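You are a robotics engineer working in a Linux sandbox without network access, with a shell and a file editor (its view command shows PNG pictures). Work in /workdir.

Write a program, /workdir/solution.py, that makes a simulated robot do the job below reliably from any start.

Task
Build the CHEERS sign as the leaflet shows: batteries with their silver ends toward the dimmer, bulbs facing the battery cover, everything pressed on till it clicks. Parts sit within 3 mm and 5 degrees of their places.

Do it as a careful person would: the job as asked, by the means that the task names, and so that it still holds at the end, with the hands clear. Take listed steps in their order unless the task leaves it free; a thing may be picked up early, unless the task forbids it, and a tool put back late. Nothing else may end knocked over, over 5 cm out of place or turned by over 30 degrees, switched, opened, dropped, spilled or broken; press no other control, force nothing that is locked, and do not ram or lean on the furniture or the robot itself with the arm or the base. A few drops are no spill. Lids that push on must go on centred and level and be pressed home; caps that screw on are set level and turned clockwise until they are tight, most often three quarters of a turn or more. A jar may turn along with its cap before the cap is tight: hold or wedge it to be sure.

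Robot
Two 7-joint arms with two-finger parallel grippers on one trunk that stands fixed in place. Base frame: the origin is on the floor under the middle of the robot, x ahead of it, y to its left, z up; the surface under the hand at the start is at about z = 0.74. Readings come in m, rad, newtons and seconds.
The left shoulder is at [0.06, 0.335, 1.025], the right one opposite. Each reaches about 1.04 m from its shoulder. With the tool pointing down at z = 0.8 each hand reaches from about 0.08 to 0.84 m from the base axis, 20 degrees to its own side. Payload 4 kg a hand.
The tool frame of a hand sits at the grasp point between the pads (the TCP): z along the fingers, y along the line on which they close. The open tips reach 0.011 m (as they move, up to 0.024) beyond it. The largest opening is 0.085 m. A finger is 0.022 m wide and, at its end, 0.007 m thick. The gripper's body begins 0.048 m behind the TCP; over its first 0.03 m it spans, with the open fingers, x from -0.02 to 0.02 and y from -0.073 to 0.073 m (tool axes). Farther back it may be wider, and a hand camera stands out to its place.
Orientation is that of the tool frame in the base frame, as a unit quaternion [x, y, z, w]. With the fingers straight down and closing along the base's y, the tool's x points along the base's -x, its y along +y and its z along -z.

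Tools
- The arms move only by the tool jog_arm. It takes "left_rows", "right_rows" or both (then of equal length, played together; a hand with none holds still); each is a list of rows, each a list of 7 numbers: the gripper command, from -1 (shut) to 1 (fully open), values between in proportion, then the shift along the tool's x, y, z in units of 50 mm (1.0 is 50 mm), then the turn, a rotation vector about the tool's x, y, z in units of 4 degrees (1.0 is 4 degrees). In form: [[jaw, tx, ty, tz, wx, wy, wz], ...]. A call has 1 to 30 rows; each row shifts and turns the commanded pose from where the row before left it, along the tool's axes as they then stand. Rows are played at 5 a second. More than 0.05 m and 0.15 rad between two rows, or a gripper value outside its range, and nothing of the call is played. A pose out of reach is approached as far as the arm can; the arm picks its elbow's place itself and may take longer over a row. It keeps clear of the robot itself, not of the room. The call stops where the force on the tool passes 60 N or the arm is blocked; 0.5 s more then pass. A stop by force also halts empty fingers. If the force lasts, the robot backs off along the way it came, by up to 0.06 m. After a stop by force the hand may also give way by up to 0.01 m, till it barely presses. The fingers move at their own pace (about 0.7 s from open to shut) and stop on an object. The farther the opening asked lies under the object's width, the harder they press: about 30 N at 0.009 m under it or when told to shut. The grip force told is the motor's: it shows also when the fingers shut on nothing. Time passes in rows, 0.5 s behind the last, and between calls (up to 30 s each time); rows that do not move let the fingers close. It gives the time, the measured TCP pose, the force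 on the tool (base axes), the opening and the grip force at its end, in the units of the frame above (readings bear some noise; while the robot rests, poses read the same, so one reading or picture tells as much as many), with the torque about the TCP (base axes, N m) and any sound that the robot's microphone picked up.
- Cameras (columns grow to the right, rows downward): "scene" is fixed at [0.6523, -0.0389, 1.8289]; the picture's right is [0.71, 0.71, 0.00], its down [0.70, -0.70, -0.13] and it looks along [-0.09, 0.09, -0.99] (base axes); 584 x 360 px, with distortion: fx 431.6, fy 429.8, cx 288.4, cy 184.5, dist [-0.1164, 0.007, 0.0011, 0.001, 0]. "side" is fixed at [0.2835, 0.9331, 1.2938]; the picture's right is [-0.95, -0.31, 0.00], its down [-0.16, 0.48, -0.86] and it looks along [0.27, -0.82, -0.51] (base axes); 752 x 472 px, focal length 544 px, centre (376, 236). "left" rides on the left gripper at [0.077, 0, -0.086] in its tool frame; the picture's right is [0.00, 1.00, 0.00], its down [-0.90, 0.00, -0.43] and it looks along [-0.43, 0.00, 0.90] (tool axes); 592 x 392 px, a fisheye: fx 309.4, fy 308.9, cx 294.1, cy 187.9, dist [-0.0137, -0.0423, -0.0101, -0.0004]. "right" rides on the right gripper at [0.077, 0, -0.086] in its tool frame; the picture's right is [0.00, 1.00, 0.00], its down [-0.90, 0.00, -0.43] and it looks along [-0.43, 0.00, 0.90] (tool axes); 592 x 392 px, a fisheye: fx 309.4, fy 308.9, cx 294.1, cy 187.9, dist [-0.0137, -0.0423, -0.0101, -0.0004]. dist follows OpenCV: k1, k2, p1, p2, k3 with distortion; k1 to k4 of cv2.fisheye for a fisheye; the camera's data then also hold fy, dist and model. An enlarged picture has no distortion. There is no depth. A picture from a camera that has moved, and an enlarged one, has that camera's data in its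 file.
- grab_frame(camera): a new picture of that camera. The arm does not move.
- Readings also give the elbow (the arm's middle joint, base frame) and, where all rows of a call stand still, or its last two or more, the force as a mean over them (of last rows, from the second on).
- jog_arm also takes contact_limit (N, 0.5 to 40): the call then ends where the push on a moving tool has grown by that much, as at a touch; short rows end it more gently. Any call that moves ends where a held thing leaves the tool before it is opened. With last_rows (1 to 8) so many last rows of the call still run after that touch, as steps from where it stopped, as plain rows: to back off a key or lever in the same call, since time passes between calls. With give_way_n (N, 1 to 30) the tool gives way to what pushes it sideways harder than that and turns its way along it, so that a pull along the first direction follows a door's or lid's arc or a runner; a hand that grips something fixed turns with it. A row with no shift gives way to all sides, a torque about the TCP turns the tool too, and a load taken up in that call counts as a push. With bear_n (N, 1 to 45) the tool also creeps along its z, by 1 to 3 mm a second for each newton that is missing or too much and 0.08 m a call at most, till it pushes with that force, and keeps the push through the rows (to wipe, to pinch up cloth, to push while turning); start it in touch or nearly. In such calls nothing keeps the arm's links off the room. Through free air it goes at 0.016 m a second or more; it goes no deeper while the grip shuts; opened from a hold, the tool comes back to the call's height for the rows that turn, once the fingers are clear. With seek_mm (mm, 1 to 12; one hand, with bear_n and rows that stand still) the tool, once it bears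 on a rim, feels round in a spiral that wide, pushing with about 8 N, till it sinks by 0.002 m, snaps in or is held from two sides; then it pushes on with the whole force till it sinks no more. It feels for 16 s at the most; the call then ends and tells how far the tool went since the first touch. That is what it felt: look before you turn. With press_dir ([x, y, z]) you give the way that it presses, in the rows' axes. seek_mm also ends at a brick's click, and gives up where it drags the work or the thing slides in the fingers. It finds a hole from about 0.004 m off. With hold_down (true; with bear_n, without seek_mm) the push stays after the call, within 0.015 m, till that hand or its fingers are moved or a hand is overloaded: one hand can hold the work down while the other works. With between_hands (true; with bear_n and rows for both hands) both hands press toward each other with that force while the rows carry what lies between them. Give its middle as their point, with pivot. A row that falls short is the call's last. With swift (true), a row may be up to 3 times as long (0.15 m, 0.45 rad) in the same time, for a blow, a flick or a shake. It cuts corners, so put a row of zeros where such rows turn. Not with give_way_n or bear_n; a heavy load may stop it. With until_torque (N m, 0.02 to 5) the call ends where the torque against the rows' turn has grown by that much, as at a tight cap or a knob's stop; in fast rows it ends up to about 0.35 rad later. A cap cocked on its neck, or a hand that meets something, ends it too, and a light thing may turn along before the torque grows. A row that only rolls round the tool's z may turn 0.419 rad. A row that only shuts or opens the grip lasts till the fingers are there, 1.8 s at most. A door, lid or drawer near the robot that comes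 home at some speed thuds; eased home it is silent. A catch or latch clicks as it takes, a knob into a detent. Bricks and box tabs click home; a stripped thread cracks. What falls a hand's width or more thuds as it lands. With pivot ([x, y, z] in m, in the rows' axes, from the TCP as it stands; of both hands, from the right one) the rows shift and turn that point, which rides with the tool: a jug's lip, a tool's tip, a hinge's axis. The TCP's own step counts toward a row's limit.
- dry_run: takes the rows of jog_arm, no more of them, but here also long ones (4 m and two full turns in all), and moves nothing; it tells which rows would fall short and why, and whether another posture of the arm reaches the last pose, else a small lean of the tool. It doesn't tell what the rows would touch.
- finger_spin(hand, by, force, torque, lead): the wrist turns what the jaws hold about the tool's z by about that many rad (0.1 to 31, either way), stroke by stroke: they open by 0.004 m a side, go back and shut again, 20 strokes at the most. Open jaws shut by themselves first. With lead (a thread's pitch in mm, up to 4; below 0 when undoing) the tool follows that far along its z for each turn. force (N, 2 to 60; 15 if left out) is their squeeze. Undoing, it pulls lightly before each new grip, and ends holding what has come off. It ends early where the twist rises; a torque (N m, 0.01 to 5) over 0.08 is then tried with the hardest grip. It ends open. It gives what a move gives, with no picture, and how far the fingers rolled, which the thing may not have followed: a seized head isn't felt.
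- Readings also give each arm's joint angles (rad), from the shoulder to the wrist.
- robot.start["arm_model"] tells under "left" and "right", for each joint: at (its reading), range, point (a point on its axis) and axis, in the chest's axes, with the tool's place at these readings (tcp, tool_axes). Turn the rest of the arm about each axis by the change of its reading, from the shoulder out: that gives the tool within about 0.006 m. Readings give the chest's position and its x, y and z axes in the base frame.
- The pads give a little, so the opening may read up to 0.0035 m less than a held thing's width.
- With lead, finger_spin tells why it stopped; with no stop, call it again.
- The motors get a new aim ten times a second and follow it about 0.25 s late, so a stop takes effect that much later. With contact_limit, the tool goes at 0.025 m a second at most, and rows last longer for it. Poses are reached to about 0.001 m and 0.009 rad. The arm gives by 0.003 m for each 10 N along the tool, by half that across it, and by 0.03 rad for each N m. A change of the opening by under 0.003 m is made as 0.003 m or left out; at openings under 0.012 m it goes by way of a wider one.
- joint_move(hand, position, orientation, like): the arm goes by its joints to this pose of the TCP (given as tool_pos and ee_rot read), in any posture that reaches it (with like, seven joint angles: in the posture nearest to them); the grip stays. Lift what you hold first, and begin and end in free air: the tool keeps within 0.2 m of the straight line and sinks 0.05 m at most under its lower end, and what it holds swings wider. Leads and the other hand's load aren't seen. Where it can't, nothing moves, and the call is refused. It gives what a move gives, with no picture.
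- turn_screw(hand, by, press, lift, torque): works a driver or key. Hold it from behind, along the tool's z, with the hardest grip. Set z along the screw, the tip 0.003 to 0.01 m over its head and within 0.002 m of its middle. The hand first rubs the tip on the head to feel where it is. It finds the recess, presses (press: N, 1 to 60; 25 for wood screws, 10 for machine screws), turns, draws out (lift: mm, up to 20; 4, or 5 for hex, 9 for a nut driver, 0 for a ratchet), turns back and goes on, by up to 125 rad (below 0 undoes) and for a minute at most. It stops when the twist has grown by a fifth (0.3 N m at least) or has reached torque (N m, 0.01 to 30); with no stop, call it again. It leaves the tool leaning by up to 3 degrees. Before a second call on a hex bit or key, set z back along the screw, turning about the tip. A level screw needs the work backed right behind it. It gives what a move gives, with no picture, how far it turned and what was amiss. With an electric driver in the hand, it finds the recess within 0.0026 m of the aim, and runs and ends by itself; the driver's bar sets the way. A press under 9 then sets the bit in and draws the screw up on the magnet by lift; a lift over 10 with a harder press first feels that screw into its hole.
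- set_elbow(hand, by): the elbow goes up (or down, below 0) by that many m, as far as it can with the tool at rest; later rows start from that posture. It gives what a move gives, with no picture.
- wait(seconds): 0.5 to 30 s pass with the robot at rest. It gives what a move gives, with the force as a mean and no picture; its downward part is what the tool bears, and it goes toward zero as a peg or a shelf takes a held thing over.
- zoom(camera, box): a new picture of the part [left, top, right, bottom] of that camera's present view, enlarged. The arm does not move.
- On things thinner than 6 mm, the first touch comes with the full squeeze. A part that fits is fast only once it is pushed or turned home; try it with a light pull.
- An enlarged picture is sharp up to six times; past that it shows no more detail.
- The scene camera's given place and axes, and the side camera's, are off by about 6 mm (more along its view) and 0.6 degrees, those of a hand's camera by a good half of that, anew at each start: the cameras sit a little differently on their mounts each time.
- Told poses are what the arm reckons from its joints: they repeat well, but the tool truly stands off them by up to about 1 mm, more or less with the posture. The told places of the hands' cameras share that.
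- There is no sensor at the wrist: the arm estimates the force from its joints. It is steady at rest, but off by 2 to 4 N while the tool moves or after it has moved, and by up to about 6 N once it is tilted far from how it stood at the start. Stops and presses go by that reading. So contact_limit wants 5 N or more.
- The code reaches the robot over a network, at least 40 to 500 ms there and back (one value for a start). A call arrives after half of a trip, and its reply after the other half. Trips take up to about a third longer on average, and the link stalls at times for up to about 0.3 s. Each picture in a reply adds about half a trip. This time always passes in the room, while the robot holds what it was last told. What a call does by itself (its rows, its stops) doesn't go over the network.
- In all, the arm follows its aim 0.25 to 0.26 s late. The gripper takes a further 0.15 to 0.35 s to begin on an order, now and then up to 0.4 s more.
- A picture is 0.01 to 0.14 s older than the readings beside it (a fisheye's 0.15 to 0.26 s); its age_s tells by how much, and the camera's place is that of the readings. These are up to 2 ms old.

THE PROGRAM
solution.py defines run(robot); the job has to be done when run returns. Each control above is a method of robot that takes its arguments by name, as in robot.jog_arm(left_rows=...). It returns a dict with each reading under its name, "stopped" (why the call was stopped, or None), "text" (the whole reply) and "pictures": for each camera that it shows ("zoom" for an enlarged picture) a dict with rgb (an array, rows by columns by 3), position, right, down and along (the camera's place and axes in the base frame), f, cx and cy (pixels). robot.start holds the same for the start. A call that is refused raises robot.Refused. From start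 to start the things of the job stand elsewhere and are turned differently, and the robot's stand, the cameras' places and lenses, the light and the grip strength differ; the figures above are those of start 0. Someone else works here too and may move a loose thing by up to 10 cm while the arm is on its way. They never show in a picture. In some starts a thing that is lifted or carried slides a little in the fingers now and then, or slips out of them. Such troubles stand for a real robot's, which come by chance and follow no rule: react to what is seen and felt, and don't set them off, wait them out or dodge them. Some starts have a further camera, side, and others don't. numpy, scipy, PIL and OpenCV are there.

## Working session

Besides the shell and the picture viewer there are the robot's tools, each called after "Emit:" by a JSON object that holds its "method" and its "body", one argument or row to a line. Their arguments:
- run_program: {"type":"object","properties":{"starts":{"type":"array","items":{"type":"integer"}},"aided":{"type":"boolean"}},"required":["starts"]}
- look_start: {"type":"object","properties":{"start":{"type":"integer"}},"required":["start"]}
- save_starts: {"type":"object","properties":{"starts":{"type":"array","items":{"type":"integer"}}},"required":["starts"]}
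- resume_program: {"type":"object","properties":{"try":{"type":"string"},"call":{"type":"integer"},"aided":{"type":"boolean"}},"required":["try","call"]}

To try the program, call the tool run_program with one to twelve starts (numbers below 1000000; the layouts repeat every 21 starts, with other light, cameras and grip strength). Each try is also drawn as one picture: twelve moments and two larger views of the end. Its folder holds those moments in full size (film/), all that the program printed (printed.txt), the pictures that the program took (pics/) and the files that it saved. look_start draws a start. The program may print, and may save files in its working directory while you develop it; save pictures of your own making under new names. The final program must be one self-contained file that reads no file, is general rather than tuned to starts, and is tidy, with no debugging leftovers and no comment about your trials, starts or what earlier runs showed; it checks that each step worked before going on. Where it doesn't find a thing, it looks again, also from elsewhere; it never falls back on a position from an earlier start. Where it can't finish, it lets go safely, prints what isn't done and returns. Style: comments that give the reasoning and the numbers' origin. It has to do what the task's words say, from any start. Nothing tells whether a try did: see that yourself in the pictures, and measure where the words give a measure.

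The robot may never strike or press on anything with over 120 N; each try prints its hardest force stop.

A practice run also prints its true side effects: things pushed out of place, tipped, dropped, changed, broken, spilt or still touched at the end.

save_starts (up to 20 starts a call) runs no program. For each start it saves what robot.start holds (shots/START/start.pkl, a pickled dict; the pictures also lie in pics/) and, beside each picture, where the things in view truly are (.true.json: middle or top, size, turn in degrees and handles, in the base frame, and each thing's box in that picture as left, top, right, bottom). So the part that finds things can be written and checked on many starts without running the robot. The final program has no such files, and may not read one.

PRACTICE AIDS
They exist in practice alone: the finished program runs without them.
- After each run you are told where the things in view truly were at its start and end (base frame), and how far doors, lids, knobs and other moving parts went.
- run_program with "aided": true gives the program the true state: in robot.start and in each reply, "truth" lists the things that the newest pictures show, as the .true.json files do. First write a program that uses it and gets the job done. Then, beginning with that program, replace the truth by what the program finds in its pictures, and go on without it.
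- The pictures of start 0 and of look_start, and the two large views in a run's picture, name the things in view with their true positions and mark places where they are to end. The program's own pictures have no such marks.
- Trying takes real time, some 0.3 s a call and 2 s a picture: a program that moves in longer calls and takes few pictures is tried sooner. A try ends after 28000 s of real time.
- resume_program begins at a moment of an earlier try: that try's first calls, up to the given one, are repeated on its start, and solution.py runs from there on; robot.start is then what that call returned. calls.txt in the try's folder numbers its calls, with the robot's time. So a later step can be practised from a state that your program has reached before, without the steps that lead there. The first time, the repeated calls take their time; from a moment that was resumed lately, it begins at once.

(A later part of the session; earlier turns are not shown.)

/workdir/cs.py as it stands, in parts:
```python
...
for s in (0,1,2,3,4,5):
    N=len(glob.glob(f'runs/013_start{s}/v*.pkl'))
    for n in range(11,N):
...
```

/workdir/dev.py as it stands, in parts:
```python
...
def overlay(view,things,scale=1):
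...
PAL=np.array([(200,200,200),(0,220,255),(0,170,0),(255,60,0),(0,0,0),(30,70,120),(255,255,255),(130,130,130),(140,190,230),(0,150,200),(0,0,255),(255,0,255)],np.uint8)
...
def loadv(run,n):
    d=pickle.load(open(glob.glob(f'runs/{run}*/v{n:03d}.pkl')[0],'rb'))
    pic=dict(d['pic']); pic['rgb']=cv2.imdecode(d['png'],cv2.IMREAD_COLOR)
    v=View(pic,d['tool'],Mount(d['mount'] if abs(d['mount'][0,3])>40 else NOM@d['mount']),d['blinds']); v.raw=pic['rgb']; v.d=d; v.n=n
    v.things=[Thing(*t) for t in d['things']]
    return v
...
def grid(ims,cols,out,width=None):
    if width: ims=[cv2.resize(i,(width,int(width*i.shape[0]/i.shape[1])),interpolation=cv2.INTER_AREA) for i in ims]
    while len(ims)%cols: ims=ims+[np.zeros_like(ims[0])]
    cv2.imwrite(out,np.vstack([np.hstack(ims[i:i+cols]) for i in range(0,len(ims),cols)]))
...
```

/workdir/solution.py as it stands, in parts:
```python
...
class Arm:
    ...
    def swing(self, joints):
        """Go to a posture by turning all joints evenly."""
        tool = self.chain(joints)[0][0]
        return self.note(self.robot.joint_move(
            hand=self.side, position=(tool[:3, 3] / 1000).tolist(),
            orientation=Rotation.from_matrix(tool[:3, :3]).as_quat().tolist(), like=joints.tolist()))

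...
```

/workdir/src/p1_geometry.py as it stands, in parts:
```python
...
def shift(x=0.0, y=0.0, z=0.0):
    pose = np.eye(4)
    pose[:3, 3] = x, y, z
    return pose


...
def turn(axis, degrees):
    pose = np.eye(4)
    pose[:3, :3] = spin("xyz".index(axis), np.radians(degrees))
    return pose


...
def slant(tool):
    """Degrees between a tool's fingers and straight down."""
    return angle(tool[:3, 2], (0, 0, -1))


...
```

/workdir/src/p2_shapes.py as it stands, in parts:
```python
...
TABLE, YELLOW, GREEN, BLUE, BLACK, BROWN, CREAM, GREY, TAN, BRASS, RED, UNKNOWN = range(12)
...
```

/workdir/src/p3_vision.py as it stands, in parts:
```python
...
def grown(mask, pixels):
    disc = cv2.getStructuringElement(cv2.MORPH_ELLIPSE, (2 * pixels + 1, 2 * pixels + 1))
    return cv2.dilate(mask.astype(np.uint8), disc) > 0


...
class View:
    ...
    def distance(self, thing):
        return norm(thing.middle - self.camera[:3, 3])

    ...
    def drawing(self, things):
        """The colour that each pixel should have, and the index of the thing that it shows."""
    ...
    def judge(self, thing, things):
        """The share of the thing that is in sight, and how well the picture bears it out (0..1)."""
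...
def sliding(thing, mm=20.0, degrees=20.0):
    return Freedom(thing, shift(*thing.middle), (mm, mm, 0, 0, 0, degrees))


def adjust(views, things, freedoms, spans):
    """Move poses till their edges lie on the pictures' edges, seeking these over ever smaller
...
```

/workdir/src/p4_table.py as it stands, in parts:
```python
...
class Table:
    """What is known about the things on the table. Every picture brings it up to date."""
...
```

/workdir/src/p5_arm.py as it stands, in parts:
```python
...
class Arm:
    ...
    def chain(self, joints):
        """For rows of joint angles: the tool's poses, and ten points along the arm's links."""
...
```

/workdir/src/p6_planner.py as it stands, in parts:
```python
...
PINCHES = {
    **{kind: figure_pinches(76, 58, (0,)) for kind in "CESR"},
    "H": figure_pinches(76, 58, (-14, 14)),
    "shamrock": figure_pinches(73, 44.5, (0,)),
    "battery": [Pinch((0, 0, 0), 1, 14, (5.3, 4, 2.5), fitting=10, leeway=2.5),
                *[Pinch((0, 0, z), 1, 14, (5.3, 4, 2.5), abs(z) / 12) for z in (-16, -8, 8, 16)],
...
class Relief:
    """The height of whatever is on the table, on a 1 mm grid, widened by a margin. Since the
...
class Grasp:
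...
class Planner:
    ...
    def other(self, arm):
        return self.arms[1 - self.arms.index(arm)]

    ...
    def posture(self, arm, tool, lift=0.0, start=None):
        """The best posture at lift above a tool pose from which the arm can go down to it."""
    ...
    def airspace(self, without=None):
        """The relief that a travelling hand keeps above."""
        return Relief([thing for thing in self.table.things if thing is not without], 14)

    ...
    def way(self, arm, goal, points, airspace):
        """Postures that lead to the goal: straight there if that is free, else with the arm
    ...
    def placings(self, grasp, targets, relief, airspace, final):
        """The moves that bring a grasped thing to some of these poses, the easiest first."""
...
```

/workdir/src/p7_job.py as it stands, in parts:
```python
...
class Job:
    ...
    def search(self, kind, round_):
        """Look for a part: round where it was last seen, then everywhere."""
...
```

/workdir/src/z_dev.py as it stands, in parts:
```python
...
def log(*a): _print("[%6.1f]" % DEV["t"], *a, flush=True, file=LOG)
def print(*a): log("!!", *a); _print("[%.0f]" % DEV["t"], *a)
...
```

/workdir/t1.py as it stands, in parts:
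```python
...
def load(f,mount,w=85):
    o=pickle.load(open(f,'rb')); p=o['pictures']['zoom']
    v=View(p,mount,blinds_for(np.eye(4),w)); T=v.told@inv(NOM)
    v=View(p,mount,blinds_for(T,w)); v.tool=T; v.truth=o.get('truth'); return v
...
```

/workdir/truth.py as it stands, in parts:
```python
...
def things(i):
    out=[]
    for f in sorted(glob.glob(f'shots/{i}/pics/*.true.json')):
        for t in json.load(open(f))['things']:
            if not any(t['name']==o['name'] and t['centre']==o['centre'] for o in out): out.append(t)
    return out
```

View /workdir/v/a.png

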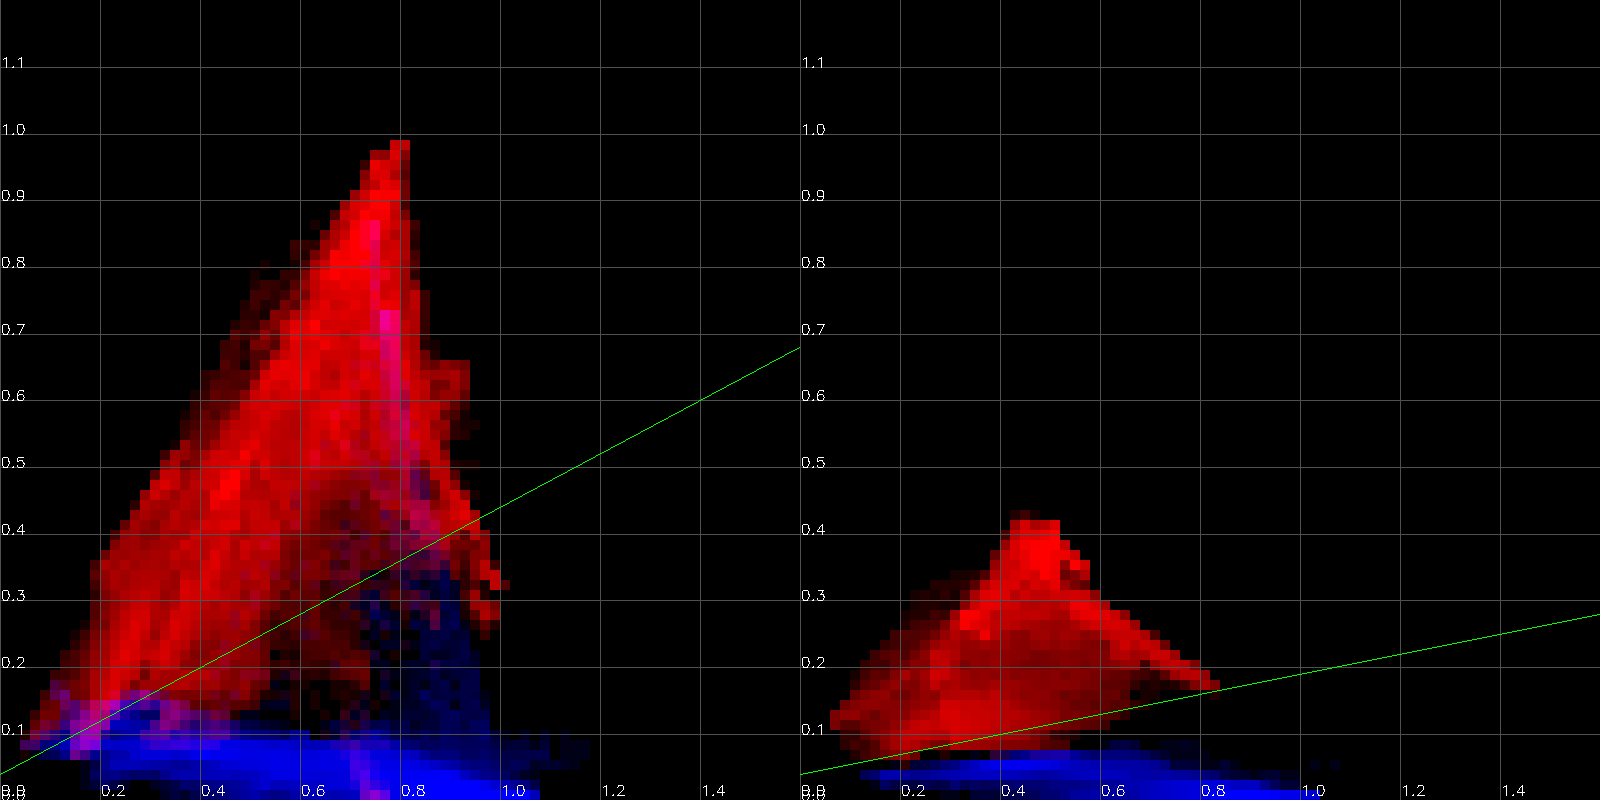

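```bash
cd /workdir && export OMP_NUM_THREADS=1 && cat > jm.py <<'E'
from dev import *
class R: pass
def case(s,n,mid,yaw):
    r=R(); r.start=pickle.load(open(f'shots/{s}/start.pkl','rb')); arms=[Arm(r,'left'),Arm(r,'right')]
    v0=loadv(f'013_start{s}',n-1); v=loadv(f'013_start{s}',n)
    tb=Table(); tb.things=v.things; tb.base=[t for t in tb.things if t.kind=='base'][0]; pl=Planner(arms,tb)
    a=arms[v.d['side']=='right']; pl.other(a).joints=pl.PARKED
    i,g,m=v.d['held']; t=tb.things[i]
    a.joints=pl.PARKED; a.joints=pl.posture(a,v0.d['tool'])
    G=Grasp(a,t,PINCHES[t.kind][1],61,v0.d['tool'],g,a.joints); G.skim=-2.5
    target=shift(mid[0],mid[1],740)@turn('z',yaw); air=pl.airspace(t)
    mv=pl.placings(G,[target],Relief([],1),air,False)[0]
    w=[a.joints]+pl.way(a,mv.joints,G.laden_skin,air)
    print(s,a.side)
    for q0,q1 in zip(w,w[1:]):
        T=a.chain(np.linspace(q0,q1,9))[0]
        print('  ',q0,'->',q1); print('     ',T[:,:3,3].round().tolist(),[round(slant(x)) for x in T])
case(0,39,(405,190.7),180); case(1,62,(406.7,-21.4),-150); case(3,40,(346.5,179.7),-150); case(2,53,(374.8,309.9),150)
E
python jm.py; grep -A12 -m1 "no way there" runs/013_start4/log.txt | cut -c1-160
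```

```text
0 right
   [ 0.38  0.73  0.    1.75 -0.2   1.22 -0.22] -> [ 0.88  0.93  0.4   1.96 -2.03  1.15  2.68]
      [[330.0, -158.0, 831.0], [304.0, -99.0, 829.0], [289.0, -42.0, 830.0], [285.0, 12.0, 831.0], [292.0, 61.0, 833.0], [309.0, 103.0, 833.0], [335.0, 137.0, 831.0], [368.0, 161.0, 829.0], [405.0, 175.0, 827.0]] [33, 38, 42, 47, 50, 53, 56, 57, 59]
1 right
   [-0.2   0.68  0.    1.87 -0.73  0.91 -0.74] -> [ 0.01  0.98 -0.2   1.69 -0.86  1.15  2.58]
      [[477.0, -247.0, 831.0], [474.0, -219.0, 828.0], [469.0, -190.0, 825.0], [462.0, -163.0, 824.0], [455.0, -135.0, 823.0], [446.0, -109.0, 822.0], [436.0, -83.0, 823.0], [426.0, -58.0, 825.0], [414.0, -34.0, 827.0]] [33, 36, 39, 42, 45, 49, 52, 56, 59]
3 right
   [ 0.67  0.55  0.2   2.23 -1.91  0.42 -0.75] -> [ 0.43  0.99 -0.2   1.64 -1.19  0.96  2.5 ]
      [[426.0, -15.0, 832.0], [425.0, 22.0, 828.0], [419.0, 56.0, 825.0], [410.0, 86.0, 823.0], [400.0, 112.0, 822.0], [387.0, 132.0, 822.0], [375.0, 149.0, 823.0], [364.0, 160.0, 825.0], [354.0, 167.0, 827.0]] [33, 36, 39, 42, 45, 48, 52, 56, 59]
2 left
   [-0.04  0.73  0.    1.74  0.66  0.99  0.78] -> [-0.04  0.65  0.    1.74  0.66  0.99  0.78]
      [[476.0, 504.0, 832.0], [477.0, 504.0, 836.0], [479.0, 504.0, 840.0], [481.0, 505.0, 844.0], [483.0, 505.0, 849.0], [485.0, 505.0, 853.0], [486.0, 505.0, 857.0], [488.0, 505.0, 861.0], [490.0, 505.0, 866.0]] [33, 33, 33, 32, 32, 32, 32, 32, 32]
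   [-0.04  0.65  0.    1.74  0.66  0.99  0.78] -> [ 1.42  0.86  0.6   2.31  0.81  0.63 -2.78]
      [[490.0, 505.0, 866.0], [483.0, 460.0, 848.0], [472.0, 420.0, 834.0], [457.0, 385.0, 824.0], [440.0, 356.0, 819.0], [422.0, 331.0, 817.0], [404.0, 311.0, 819.0], [386.0, 295.0, 825.0], [369.0, 281.0, 834.0]] [32, 35, 38, 41, 44, 47, 50, 53, 55]
   [ 1.42  0.86  0.6   2.31  0.81  0.63 -2.78] -> [ 1.42  0.94  0.6   2.31  0.81  0.63 -2.78]
      [[369.0, 281.0, 834.0], [369.0, 283.0, 833.0], [369.0, 285.0, 832.0], [368.0, 287.0, 831.0], [368.0, 289.0, 830.0], [368.0, 290.0, 830.0], [368.0, 292.0, 829.0], [367.0, 294.0, 828.0], [367.0, 296.0, 827.0]] [55, 56, 56, 57, 57, 58, 58, 59, 59]
[1127.3] !! Setback: it found no way there; nothing moved
[1127.3]  PUT S [455.4 109.5 778. ] yaw 0.0 up [0. 0. 1.]
[1147.8]    v83  base True [-3.2  1.9  0.   0.   0.  -0.1] 0.22 0.95
[1147.8]    v83  grip [ 0.3 -0.1 17.9] d [-0.6 -0.1  0. ] [ 0.  -0.5 -0.1] 0.83 0.97 w 47.3
[1156.3]       ~ jog_arm {'contact_limit': 6} stopped in row 11 (left hand): touch
[1156.3]       lower h 3.5 False err [0.2 0.1] [-0.2 -0.   0.3]
[1159.7] TAKE right S [455.4 109.5 778. ] yaw 0.0 up [0. 0. 1.] pinch 0 slant 8 lean 0 open 32
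[1182.1]       lower h -0.6 False err [ 0.1 -0.4] [ 0.1 -0.1 -0.2]
[1185.2]  FIT S
[1192.8]    v85  base True [ 2.  -2.6  0.   0.   0.  -0. ] 0.41 0.96
[1192.8]    v85  grip [ 0.6  0.  13.6] d [0.8 0.  0. ] [ 0.1 -0.9 -0.1] 0.38 0.97 w 17.7
[1201.3]       lower h -0.5 False err [0.5 0.3] [ 0.2  0.2 -0.1]
[1202.4]    v86  grip [ 0.9  0.  13.6] d [0.3 0.  0. ] [ 0.  -1.3 -0. ] 0.31 0.96 w 17.7
```

```bash
cd /workdir && cat src/p[1-7]_*.py > solution.py && cat >> solution.py <<'E'

def run(robot):
    np.set_printoptions(precision=2, suppress=True)
    a = Arm(robot, "right"); l = Arm(robot, "left"); l.swing(Planner.PARKED)
    up = -np.eye(7)[1]
    def tryit(q):
        try: a.swing(np.array(q)); return "ok" + ("" if abs(a.joints - q).max() < .1 else " other posture %s" % a.joints)
        except robot.Refused as e: return "REFUSED"
    def force(q):
        for p in np.linspace(a.joints + 0.15 * up, q + 0.15 * up, 5): tryit(p)
        return tryit(q)
    cases = [([-0.2,0.68,0,1.87,-0.73,0.91,-0.74],[0.01,0.98,-0.2,1.69,-0.86,1.15,2.58]),
             ([0.38,0.73,0,1.75,-0.2,1.22,-0.22],[0.88,0.93,0.4,1.96,-2.03,1.15,2.68])]
    for q0, q1 in map(np.array, cases):
        for name, s, g in [("as is", q0, q1), ("half", q0, (q0 + q1) / 2), ("2nd half", (q0 + q1) / 2, q1), ("both up .1", q0 + .1 * up, q1 + .1 * up), ("both up .3", q0 + .3 * up, q1 + .3 * up), ("back", q1, q0)]:
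            r0 = force(s); print(name, "| start", r0, "| move", tryit(g), flush=True)
E
```

```text
(no output)
```

Emit:
{"method": "run_program", "body": {
  "starts": [1],
  "aided": true
}}

```text
start 1: the program ran to its end; ended at 246 s after 85 calls; force stops 0; side effects: none; picture: runs/014_start1/film.png
truly, at the start (base frame, m): battery middle [0.74, 0.235, 0.747], turned 94.0 degrees; battery middle [0.775, -0.142, 0.747], turned -82.0 degrees; battery middle [0.786, 0.355, 0.747], turned 135.0 degrees; battery cover middle [0.778, 0.092, 0.751], turned -76.0 degrees; dimmer knob middle [0.443, 0.051, 0.749], turned 35.0 degrees; shamrock middle [0.762, -0.047, 0.751], turned 102.0 degrees; c letter middle [0.671, -0.148, 0.751], turned -178.0 degrees; h letter middle [0.492, 0.553, 0.751], turned -47.0 degrees; e letter middle [0.732, 0.463, 0.751], turned 12.0 degrees; e letter middle [0.477, -0.262, 0.751], turned 4.0 degrees; r letter middle [0.672, 0.353, 0.751], turned 154.0 degrees; s letter middle [0.525, 0.42, 0.751], turned -164.0 degrees; shamrock middle [0.426, -0.379, 0.751], turned 109.0 degrees; sign base middle [0.555, 0.1, 0.762], turned -90.0 degrees; cell rest middle [0.665, 0.1, 0.743], turned -90.0 degrees; leaflet middle [0.941, 0.105, 0.873], turned -91.0 degrees
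truly, at the end (base frame, m): battery middle [0.74, 0.235, 0.747], turned 94.0 degrees; battery middle [0.775, -0.142, 0.747], turned -82.0 degrees; battery middle [0.786, 0.355, 0.747], turned 135.0 degrees; battery cover middle [0.778, 0.092, 0.751], turned -76.0 degrees; dimmer knob middle [0.443, 0.051, 0.749], turned 35.0 degrees; shamrock middle [0.762, -0.047, 0.751], turned 102.0 degrees; c letter middle [0.671, -0.148, 0.751], turned -178.0 degrees; h letter middle [0.492, 0.553, 0.751], turned -47.0 degrees; e letter middle [0.732, 0.463, 0.751], turned 12.0 degrees; e letter middle [0.477, -0.262, 0.751], turned 4.0 degrees; r letter middle [0.672, 0.353, 0.751], turned 154.0 degrees; s letter middle [0.525, 0.42, 0.751], turned -164.0 degrees; shamrock middle [0.426, -0.379, 0.751], turned 109.0 degrees; sign base middle [0.555, 0.1, 0.762], turned -90.0 degrees; cell rest middle [0.665, 0.1, 0.743], turned -90.0 degrees
as is | start ok | move ok
half | start ok | move ok
2nd half | start ok | move ok
both up .1 | start ok | move ok
both up .3 | start ok | move ok
back | start ok | move ok
as is | start ok | move ok
half | start ok | move ok
2nd half | start ok | move ok
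both up .1 | start ok | move ok
both up .3 | start ok | move ok
back | start ok | move ok
```

```bash
cd /workdir && cat src/p[1-7]_*.py > solution.py && cat >> solution.py <<'E'

def run(robot):
    np.set_printoptions(precision=2, suppress=True)
    robot.start["pictures"] = {s: dict(position=[0,0,0], right=[1,0,0], down=[0,1,0], along=[0,0,1]) for s in ("left", "right")}
    a = Arm(robot, "right"); a.opening = 0
    up = -np.eye(7)[1]
    def tryit(q):
        try: a.swing(np.array(q)); return "ok" + ("" if abs(a.joints - q).max() < .1 else " other posture %s" % a.joints)
        except robot.Refused as e: return "REFUSED"
    def force(q):
        if abs(a.joints - q).max() < .03: return "there"
        return [tryit(p) for p in [*np.linspace(a.joints + 0.15 * up, q + 0.15 * up, 5), q]].count("ok")
    q0 = a.joints.copy(); q1 = np.array([0.88,0.93,0.4,1.96,-2.03,1.15,2.68]); print(q0, a.width)
    only7 = q0.copy(); only7[6] = 2.68
    for name, s, g in [("as is", q0, q1), ("only7", q0, only7), ("goal up .1", q0, q1 + .1 * up), ("3/4", q0, (q0 + 3 * q1) / 4), ("half", q0, (q0 + q1) / 2), ("2nd half", (q0 + q1) / 2, q1), ("both up .05", q0 + .05 * up, q1 + .05 * up), ("both up .1", q0 + .1 * up, q1 + .1 * up), ("both up .3", q0 + .3 * up, q1 + .3 * up), ("back", q1, q0)]:
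        r0 = force(s); print(name, "| start", r0, "| move", tryit(g), a.width, flush=True)
E
```

```text
(no output)
```

Emit:
{"method": "resume_program", "body": {
  "try": "013_start0",
  "call": 196,
  "aided": true
}}

```text
start 0: the program ran to its end; ended at 487 s after 52 calls; force stops 0; side effects: cs piece7 is still touched; picture: runs/015_start0/film.png
truly, at the start (base frame, m): battery middle [0.633, 0.06, 0.747], turned -111.0 degrees; battery middle [0.577, 0.435, 0.747], turned 123.0 degrees; battery middle [0.438, 0.148, 0.747], turned -66.0 degrees; battery cover middle [0.729, 0.032, 0.751], turned 100.0 degrees; dimmer knob middle [0.463, 0.076, 0.749], turned 169.0 degrees; shamrock middle [0.475, -0.129, 0.751], turned -91.0 degrees; c letter middle [0.428, -0.022, 0.751], turned 163.0 degrees; h letter middle [0.661, 0.315, 0.751], turned -93.0 degrees; e letter middle [0.721, 0.402, 0.751], turned 33.0 degrees; e letter middle [0.58, -0.291, 0.751], turned -113.0 degrees; r letter middle [0.596, 0.516, 0.751], turned 72.0 degrees; s letter middle [0.423, 0.298, 0.751], turned -56.0 degrees; shamrock middle [0.345, -0.157, 0.751], turned 93.0 degrees; sign base middle [0.555, 0.15, 0.762], turned -90.0 degrees; cell rest middle [0.665, 0.15, 0.743], turned -90.0 degrees
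truly, at the end (base frame, m): battery middle [0.531, 0.135, 0.777], turned -90.0 degrees; battery middle [0.531, 0.193, 0.777], turned -90.0 degrees; battery middle [0.531, 0.251, 0.777], turned -90.0 degrees; battery cover middle [0.531, 0.193, 0.778], turned 90.0 degrees; dimmer knob middle [0.531, 0.02, 0.775], turned -171.0 degrees; shamrock middle [0.46, -0.22, 0.751], turned -90.0 degrees; c letter middle [0.428, -0.022, 0.751], turned 163.0 degrees; h letter middle [0.661, 0.315, 0.751], turned -93.0 degrees; e letter middle [0.721, 0.402, 0.751], turned 33.0 degrees; e letter middle [0.58, -0.291, 0.751], turned -113.0 degrees; r letter middle [0.596, 0.516, 0.751], turned 72.0 degrees; s letter middle [0.423, 0.298, 0.751], turned -56.0 degrees; shamrock middle [0.404, 0.191, 0.841], turned -180.0 degrees; sign base middle [0.555, 0.15, 0.762], turned -90.0 degrees; cell rest middle [0.665, 0.15, 0.743], turned -90.0 degrees
[ 0.38  0.73 -0.01  1.75 -0.19  1.22 -0.22] 46.9
as is | start there | move REFUSED 46.9
only7 | start there | move ok 46.9
goal up .1 | start 6 | move REFUSED 46.9
3/4 | start there | move ok 46.9
half | start 6 | move ok 46.9
2nd half | start 6 | move ok 46.9
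both up .05 | start 6 | move REFUSED 46.9
both up .1 | start 6 | move REFUSED 46.9
both up .3 | start 6 | move REFUSED 46.9
back | start 6 | move REFUSED 46.9
```

```bash
cd /workdir && cat > lg.py <<'E'
import sys,re,glob
# compact log: python lg.py RUN [t0 t1] [all]
for d in sorted(glob.glob(f'runs/{sys.argv[1]}*')):
    print('==',d); t0,t1=(float(sys.argv[2]),float(sys.argv[3])) if len(sys.argv)>3 else (0,1e9)
    for l in open(d+'/log.txt'):
        m=re.match(r'\[\s*([\d.]+)\]',l)
        if not m or not t0<=float(m[1])<=t1: continue
        if 'all' not in sys.argv:
            if re.search(r'confirmed \w+ after 1$|truth|touch$|heard: snap$|FIT|calibrated|leaflet \[',l.strip()): continue
            m=re.search(r'lower h (\S+) \w+ err \[\s*(\S+)\s+(\S+?)\s*\]',l)
            if m and abs(float(m[2]))<1.6 and abs(float(m[3]))<1.6 and float(m[1])<6.5: continue
            m=re.search(r'press 25 \{\} True \[\s*(\S+)\s+(\S+)',l)
            if m and abs(float(m[1]))<2 and abs(float(m[2]))<2: continue
            m=re.search(r'grip .* d \[(.*?)\] \[(.*?)\] (\S+) (\S+)',l)
            if m and max(abs(float(x)) for x in m[1].split())<1.6 and max(abs(float(x)) for x in m[2].split())<2.5 and float(m[4])>.55: continue
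            m=re.search(r'base True \[(.*?)\] (\S+) (\S+)',l)
            if m and max(abs(float(x)) for x in m[1].split())<4.5 and float(m[3])>.58: continue
            m=re.search(r'\+ new .* (\S+)$',l)
            if m and float(m[1])>.8 and int(re.search(r'v(\d+)',l)[1])<=16: continue
            if 'short' in sys.argv and (re.search(r'TAKE .* pinch [01] slant \d+ lean -?0 open (28|45|36|61|32)',l) or 'PUT' in l): continue
        l=re.sub(r' +',' ',l.strip()).replace('up [ 0. 1. -0.03]','down').replace('up [-0. 1. -0.03]','down').replace('up [0. 0. 1.]','std').replace('up [-1. 0. 0.]','').replace('up [-1. 0. -0.]','')
        print(l[:170])
E
python lg.py 013_start4 short; python lg.py 013_start5 short
```

```text
== runs/013_start4
[ 108.0] v11 + new rest [725.7 158.4 743. ] yaw 87.5 std 1.00 0.72
[ 108.0] v11 + new cover [811. 214.1 751.5] yaw 72.3 std 1.00 0.71
[ 121.0] v13 * moved E [671.3 528.2 750.6] yaw 3.1 down [1.1 2.8 0. ]
[ 121.0] v13 * moved S [766.3 375.1 750.6] yaw -77.3 down [0.6 3.5 0. ]
[ 121.0] v13 * moved battery [641.2 419.6 747. ] yaw 103.7  [0.9 3.5 0. ]
[ 127.0] v14 * moved cover [804.1 214.9 751.5] yaw 72.3 std [-6.8 0.8 0. ]
[ 127.0] v14 + new knob [444.6 -0.8 748.6] yaw -5.6 std 1.00 0.80
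[ 133.8] v15 * moved shamrock [722.9 -67.6 750.7] yaw 1.0 down [-3.7 2.7 0. ]
[ 133.8] v15 * moved C [ 523.4 -113.4 750.6] yaw -162.1 down [-2.9 2.1 0. ]
[ 133.8] v15 * moved knob [441.7 0.5 748.6] yaw -5.2 std [-2.9 1.3 0. ]
[ 234.9] TAKE left battery [681.2 196.2 747. ] yaw 146.1  pinch 2 slant 0 lean 0 open 24
[ 260.2] v26 base True [-0. 0. 0. 0. 0. -0.] 0.09 0.39
[ 275.2] v27 * moved battery [455.4 144.6 747. ] yaw 150.4  [-0.5 -4.5 0. ]
[ 314.0] TAKE left cover [804.1 214.9 751.5] yaw 72.3 std pinch 0 slant 10 lean 6 open 45
[ 377.6] v36 grip [-0. 0.1 16.5] d [-0.4 0.1 -0.3] [-0. -0.9 -0. ] 0.62 0.09 w 22.8
[ 385.4] v37 grip [-0.6 0.1 17.8] d [-0.6 0. 1.3] [-0. -1.3 -0. ] 0.62 0.05 w 22.8
[ 409.9] v39 base False [ 0. -0. 0. 0. 0. -0.] 0.44 0.28
[ 416.8] !! Setback: the base has been moved
[ 424.9] v41 base True [0. 0. 0. 0. 0. 0.] 0.43 0.39
[ 477.8] v43 * moved shamrock [457.9 190.8 776.5] yaw 179.6 std [3.4 0.5 0. ]
[ 595.1] v50 grip [ 1.9 -0.1 14.3] d [ 1.6 -0.1 -0. ] [-0. -0.2 -0. ] 0.37 0.95 w 17.7
[ 656.4] v54 base True [-4.5 -0. 0. 0. 0. -0.8] 0.47 0.89
[ 681.4] v55 base True [3.3 4.5 0. 0. 0. 0.9] 0.11 0.93
[ 753.5] v60 grip [ 1.1 -0.8 18.4] d [ 0.6 -0.8 0.8] [ 0.1 -3.8 0.1] 0.83 0.97 w 47.3
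[ 934.8] v70 base True [-0. 0. 0. 0. 0. 0.] 0.25 0.17
[ 944.8] v71 base True [-0. 0. 0. 0. 0. 0.] 0.14 0.25
[ 949.8] lower h 9.9 False err [-0. 0.] [-0. 0.2 -0.2]
[ 957.1] ~ jog_arm {'bear_n': 25, 'seek_mm': 3} the left tool went since the first touch: [-0.0047, -0.0007, -0.0099] / heard: snap / stopped in row 10 (left hand): it sa
[ 957.1] press 25 {'seek_mm': 3} True [-4.7 -0.8 -0.1]
[ 961.2] v72 base True [-0. 0. 0. 0. 0. 0.] 0.38 0.31
[ 969.5] v73 base True [ 0.6 -4.7 0. 0. 0. -0.1] 0.42 0.89
[ 969.5] v73 + new knob [689.5 128.4 748.6] yaw 7.7 std 1.00 0.71
[ 969.5] confirmed E after 2
[1046.8] v77 - lost knob [693.9 127.8 748.6] yaw 7.4 std
[1094.8] ~ joint_move {} heard: thud / stopped (left hand): the held thing left the tool; the commanded pose is now the measured one
[1096.4] !! Setback: the S has slipped out of the fingers
[1096.4] SEARCH S 0
[1100.8] v81 + new S [804.8 340.9 750.6] yaw -90.6 down 1.00 0.92
[1127.3] !! Setback: it found no way there; nothing moved
[1222.4] v88 base True [ 0. 0. 0. 0. 0. -0.] 0.15 0.48
[1316.4] !! END pictures 93
== runs/013_start5
[ 120.4] v12 * moved battery [748.5 179.5 753. ] yaw 5.1  [ 1.2 -1.3 6. ]
[ 135.6] v14 * moved battery [755.1 256.3 747. ] yaw -1.1  [13.8 -0.2 0. ]
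[ 135.6] v14 * moved rest [743.6 70.9 743. ] yaw 87.4 std [4.5 0.9 0. ]
[ 208.6] v20 + new knob [725.4 226.8 748.6] yaw 10.2 std 0.92 0.60
[ 237.1] v22 * moved rest [740.2 70.1 743. ] yaw 87.4 std [-3.4 -0.7 0. ]
[ 258.9] TAKE left battery [754.1 253.4 747. ] yaw -1.2  pinch 3 slant 8 lean -0 open 28
[ 268.5] v25 base True [ 0. 0. 0. 0. 0. -0.] 0.13 0.50
[ 268.5] v25 - lost knob [723.4 225.5 748.6] yaw 10.9 std
[ 304.4] v27 * moved battery [563.9 143.6 747. ] yaw 0.2  [-0.6 4.5 0. ]
[ 339.2] lower h 3.8 False err [-0.4 1.8] [-0.2 0.2 0.1]
[ 347.3] TAKE left cover [825. 102.7 751.5] yaw 91.4 std pinch 0 slant 19 lean -11 open 45
[ 353.9] v31 * moved cover [822.8 100.1 751.5] yaw 91.3 std [-2.2 -2.6 0. ]
[ 423.1] v36 grip [ 0.1 0.1 21. ] d [0.2 0.1 1.4] [ 0. 0.1 -0. ] 0.54 0.17 w 22.8
[ 431.8] v37 grip [-0.5 0.1 23.3] d [-0.7 0.1 2.3] [-0. -1.7 -0. ] 0.46 0.16 w 22.8
[ 439.1] press 25 {} True [ 2.4 -0.6 -7.2]
[ 600.5] v46 grip [-0.3 0.5 14.8] d [-0.7 0.5 1. ] [-0. -3.4 -0. ] 0.84 0.86 w 47.3
[ 621.6] v47 * moved C [477.1 -18.4 750.6] yaw 90.1 down [2.9 1.6 0. ]
[ 852.9] v58 base True [ 1.4 -5.1 0. 0. 0. -0.1] 0.26 0.88
[ 997.8] v67 + new S [522.4 29.7 765.1] yaw 72.3 up [ 0.98 -0.18 -0. ] 0.56 0.74
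[ 997.8] !! Setback: the E lies otherwise than was thought
[1009.1] v68 - lost S [524.7 29.6 765.1] yaw 70.8 up [ 0.98 -0.18 -0. ]
[1185.2] v77 base True [-4.9 1.8 0. 0. 0. -0.1] 0.17 0.96
[1288.4] v83 base True [0. 0. 0. 0. 0. 0.] 0.10 0.15
[1288.4] v83 grip [-1.4 0.1 17.7] d [-1.6 0.1 -0. ] [ 0.1 -0.1 -0.1] 0.87 0.98 w 46.8
[1491.0] v93 + new knob [ 731. -100. 748.6] yaw -4.8 std 1.00 0.62
[1502.2] v94 - lost knob [ 727.9 -101.4 748.6] yaw -4.8 std
[1524.3] !! END pictures 95
```

```bash
cd /workdir && export OMP_NUM_THREADS=1 && cat > sv2.py <<'E'
# python sv2.py run:n run:n ...  -> overlay and colour classes side by side
from dev import *
ims=[]
for a in sys.argv[1:]:
    run,n=a.split(':'); v=loadv(run,int(n)); th=v.things
    if v.d['held']: i,g,m=v.d['held']; th[i].pose=v.d['tool']@g
    im=overlay(v,th,1); cv2.putText(im,a,(5,25),0,.7,(0,255,255),2); ims+=[im,PAL[v.colours]]
grid(ims,4,'v/a.png',450)
E
python sv2.py 013_start4:39 013_start4:70 013_start4:71 013_start4:72 013_start5:67 013_start5:37 013_start4:36 013_start5:83
```

```text
(no output)
```

View /workdir/v/a.png

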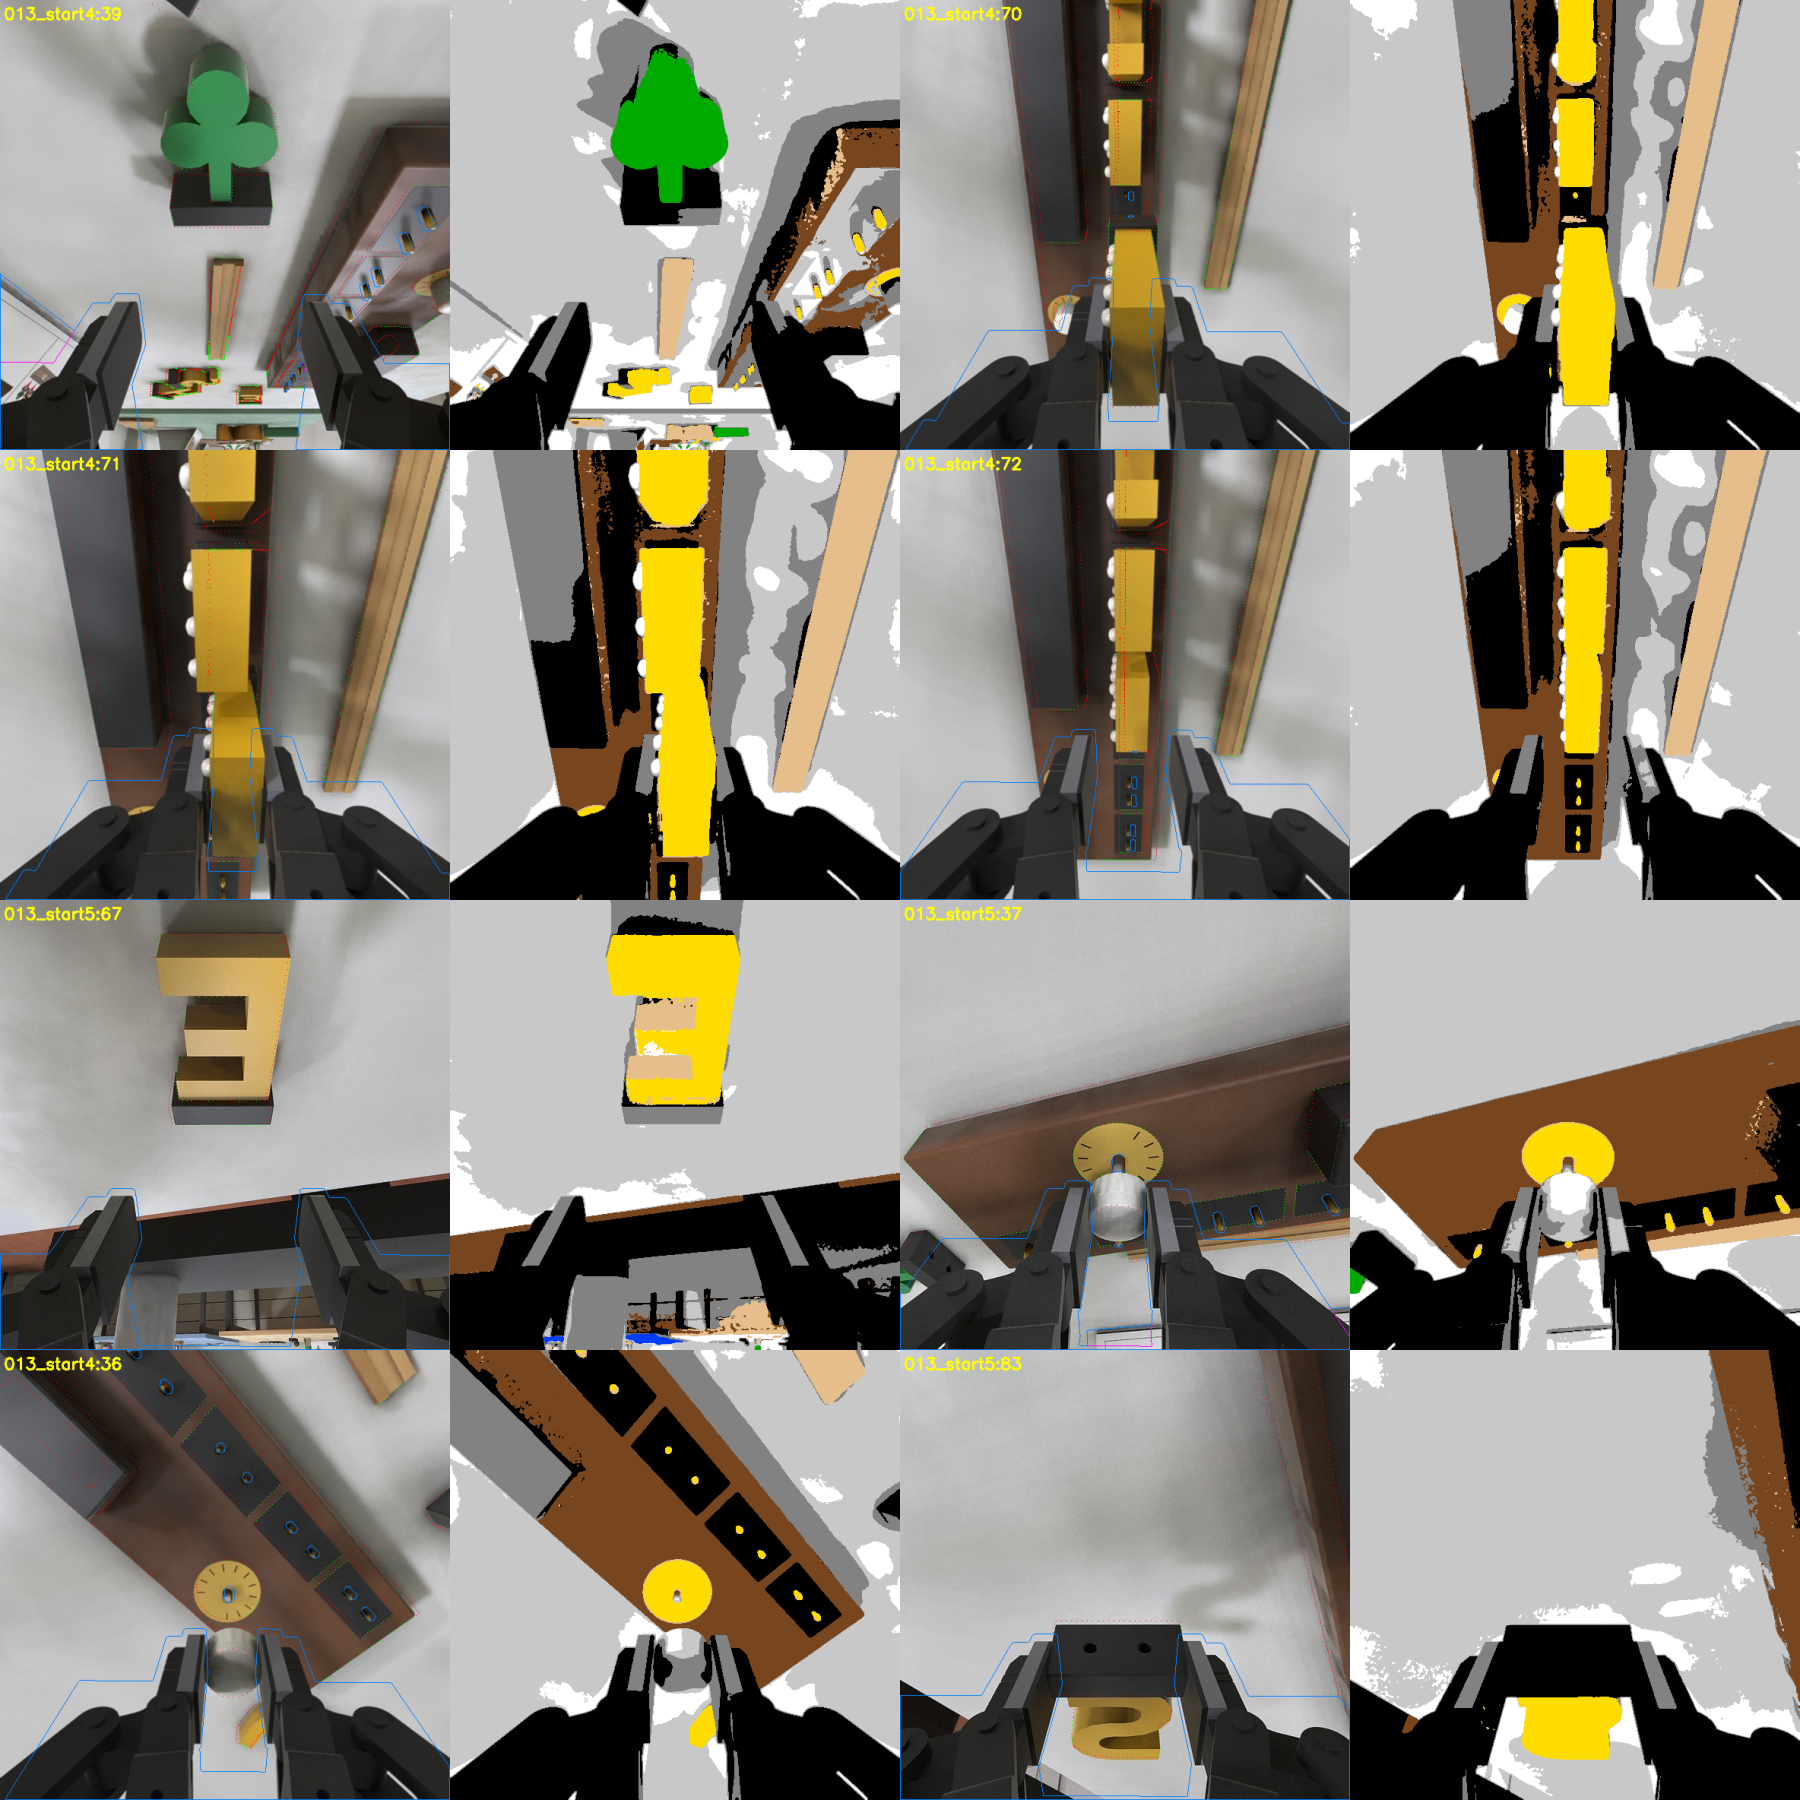

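```bash
cd /workdir && export OMP_NUM_THREADS=1 && cat > cs2.py <<'E'
from dev import *
H={k:np.zeros((80,80)) for k in (YELLOW,TAN,BROWN)}
for s in (0,1,2,3,4,5):
    N=len(glob.glob(f'runs/013_start{s}/v*.pkl'))
    for n in range(11,N):
        v=loadv(f'013_start{s}',n)
        if v.d['held']: continue
        th=v.things; rgb=cv2.GaussianBlur(v.rgb,(0,0),1.0); r,g,b=np.moveaxis(rgb,-1,0); light=(r+g+b)/3; ch=np.hypot(r-b,g-(r+b)/2); hue=np.degrees(np.arctan2(g-(r+b)/2,r-b))
        for t in th:
            col={'rest':TAN,'base':BROWN}.get(t.kind,YELLOW if t.kind in 'CHERS' else None)
            if col and t.seat is None and v.distance(t)<450 and v.judge(t,th)[1]>0.6:
                adjust([v],th,[sliding(t,4,2)],(4,2,1))
                c,o=v.drawing(th)
                inner=~grown(~((o==th.index(t))&(c==col)),6)
                H[col]+=np.histogram2d((ch/light)[inner],hue[inner],80,[(0,2),(-40,40)])[0]
f=lambda h:np.clip(np.log1p(h/h.sum()*3e5)*30,0,255)
im=np.dstack([f(H[BROWN]),f(H[TAN]),f(H[YELLOW])]).astype(np.uint8)[::-1]
im=cv2.resize(im,(800,800),interpolation=cv2.INTER_NEAREST)
for l in range(-40,40,10): x=(l+40)*10; cv2.line(im,(x,0),(x,800),(80,80,80)); cv2.putText(im,str(l),(x,795),0,.5,(255,255,255))
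for c in np.arange(0,2,.2): y=800-int(c*400); cv2.line(im,(0,y),(800,y),(80,80,80)); cv2.putText(im,'%.1f'%c,(0,y),0,.5,(255,255,255))
cv2.imwrite('v/a.png',im)
E
time python cs2.py
```

```text
real	0m42.891s
user	0m38.002s
sys	0m1.935s
```

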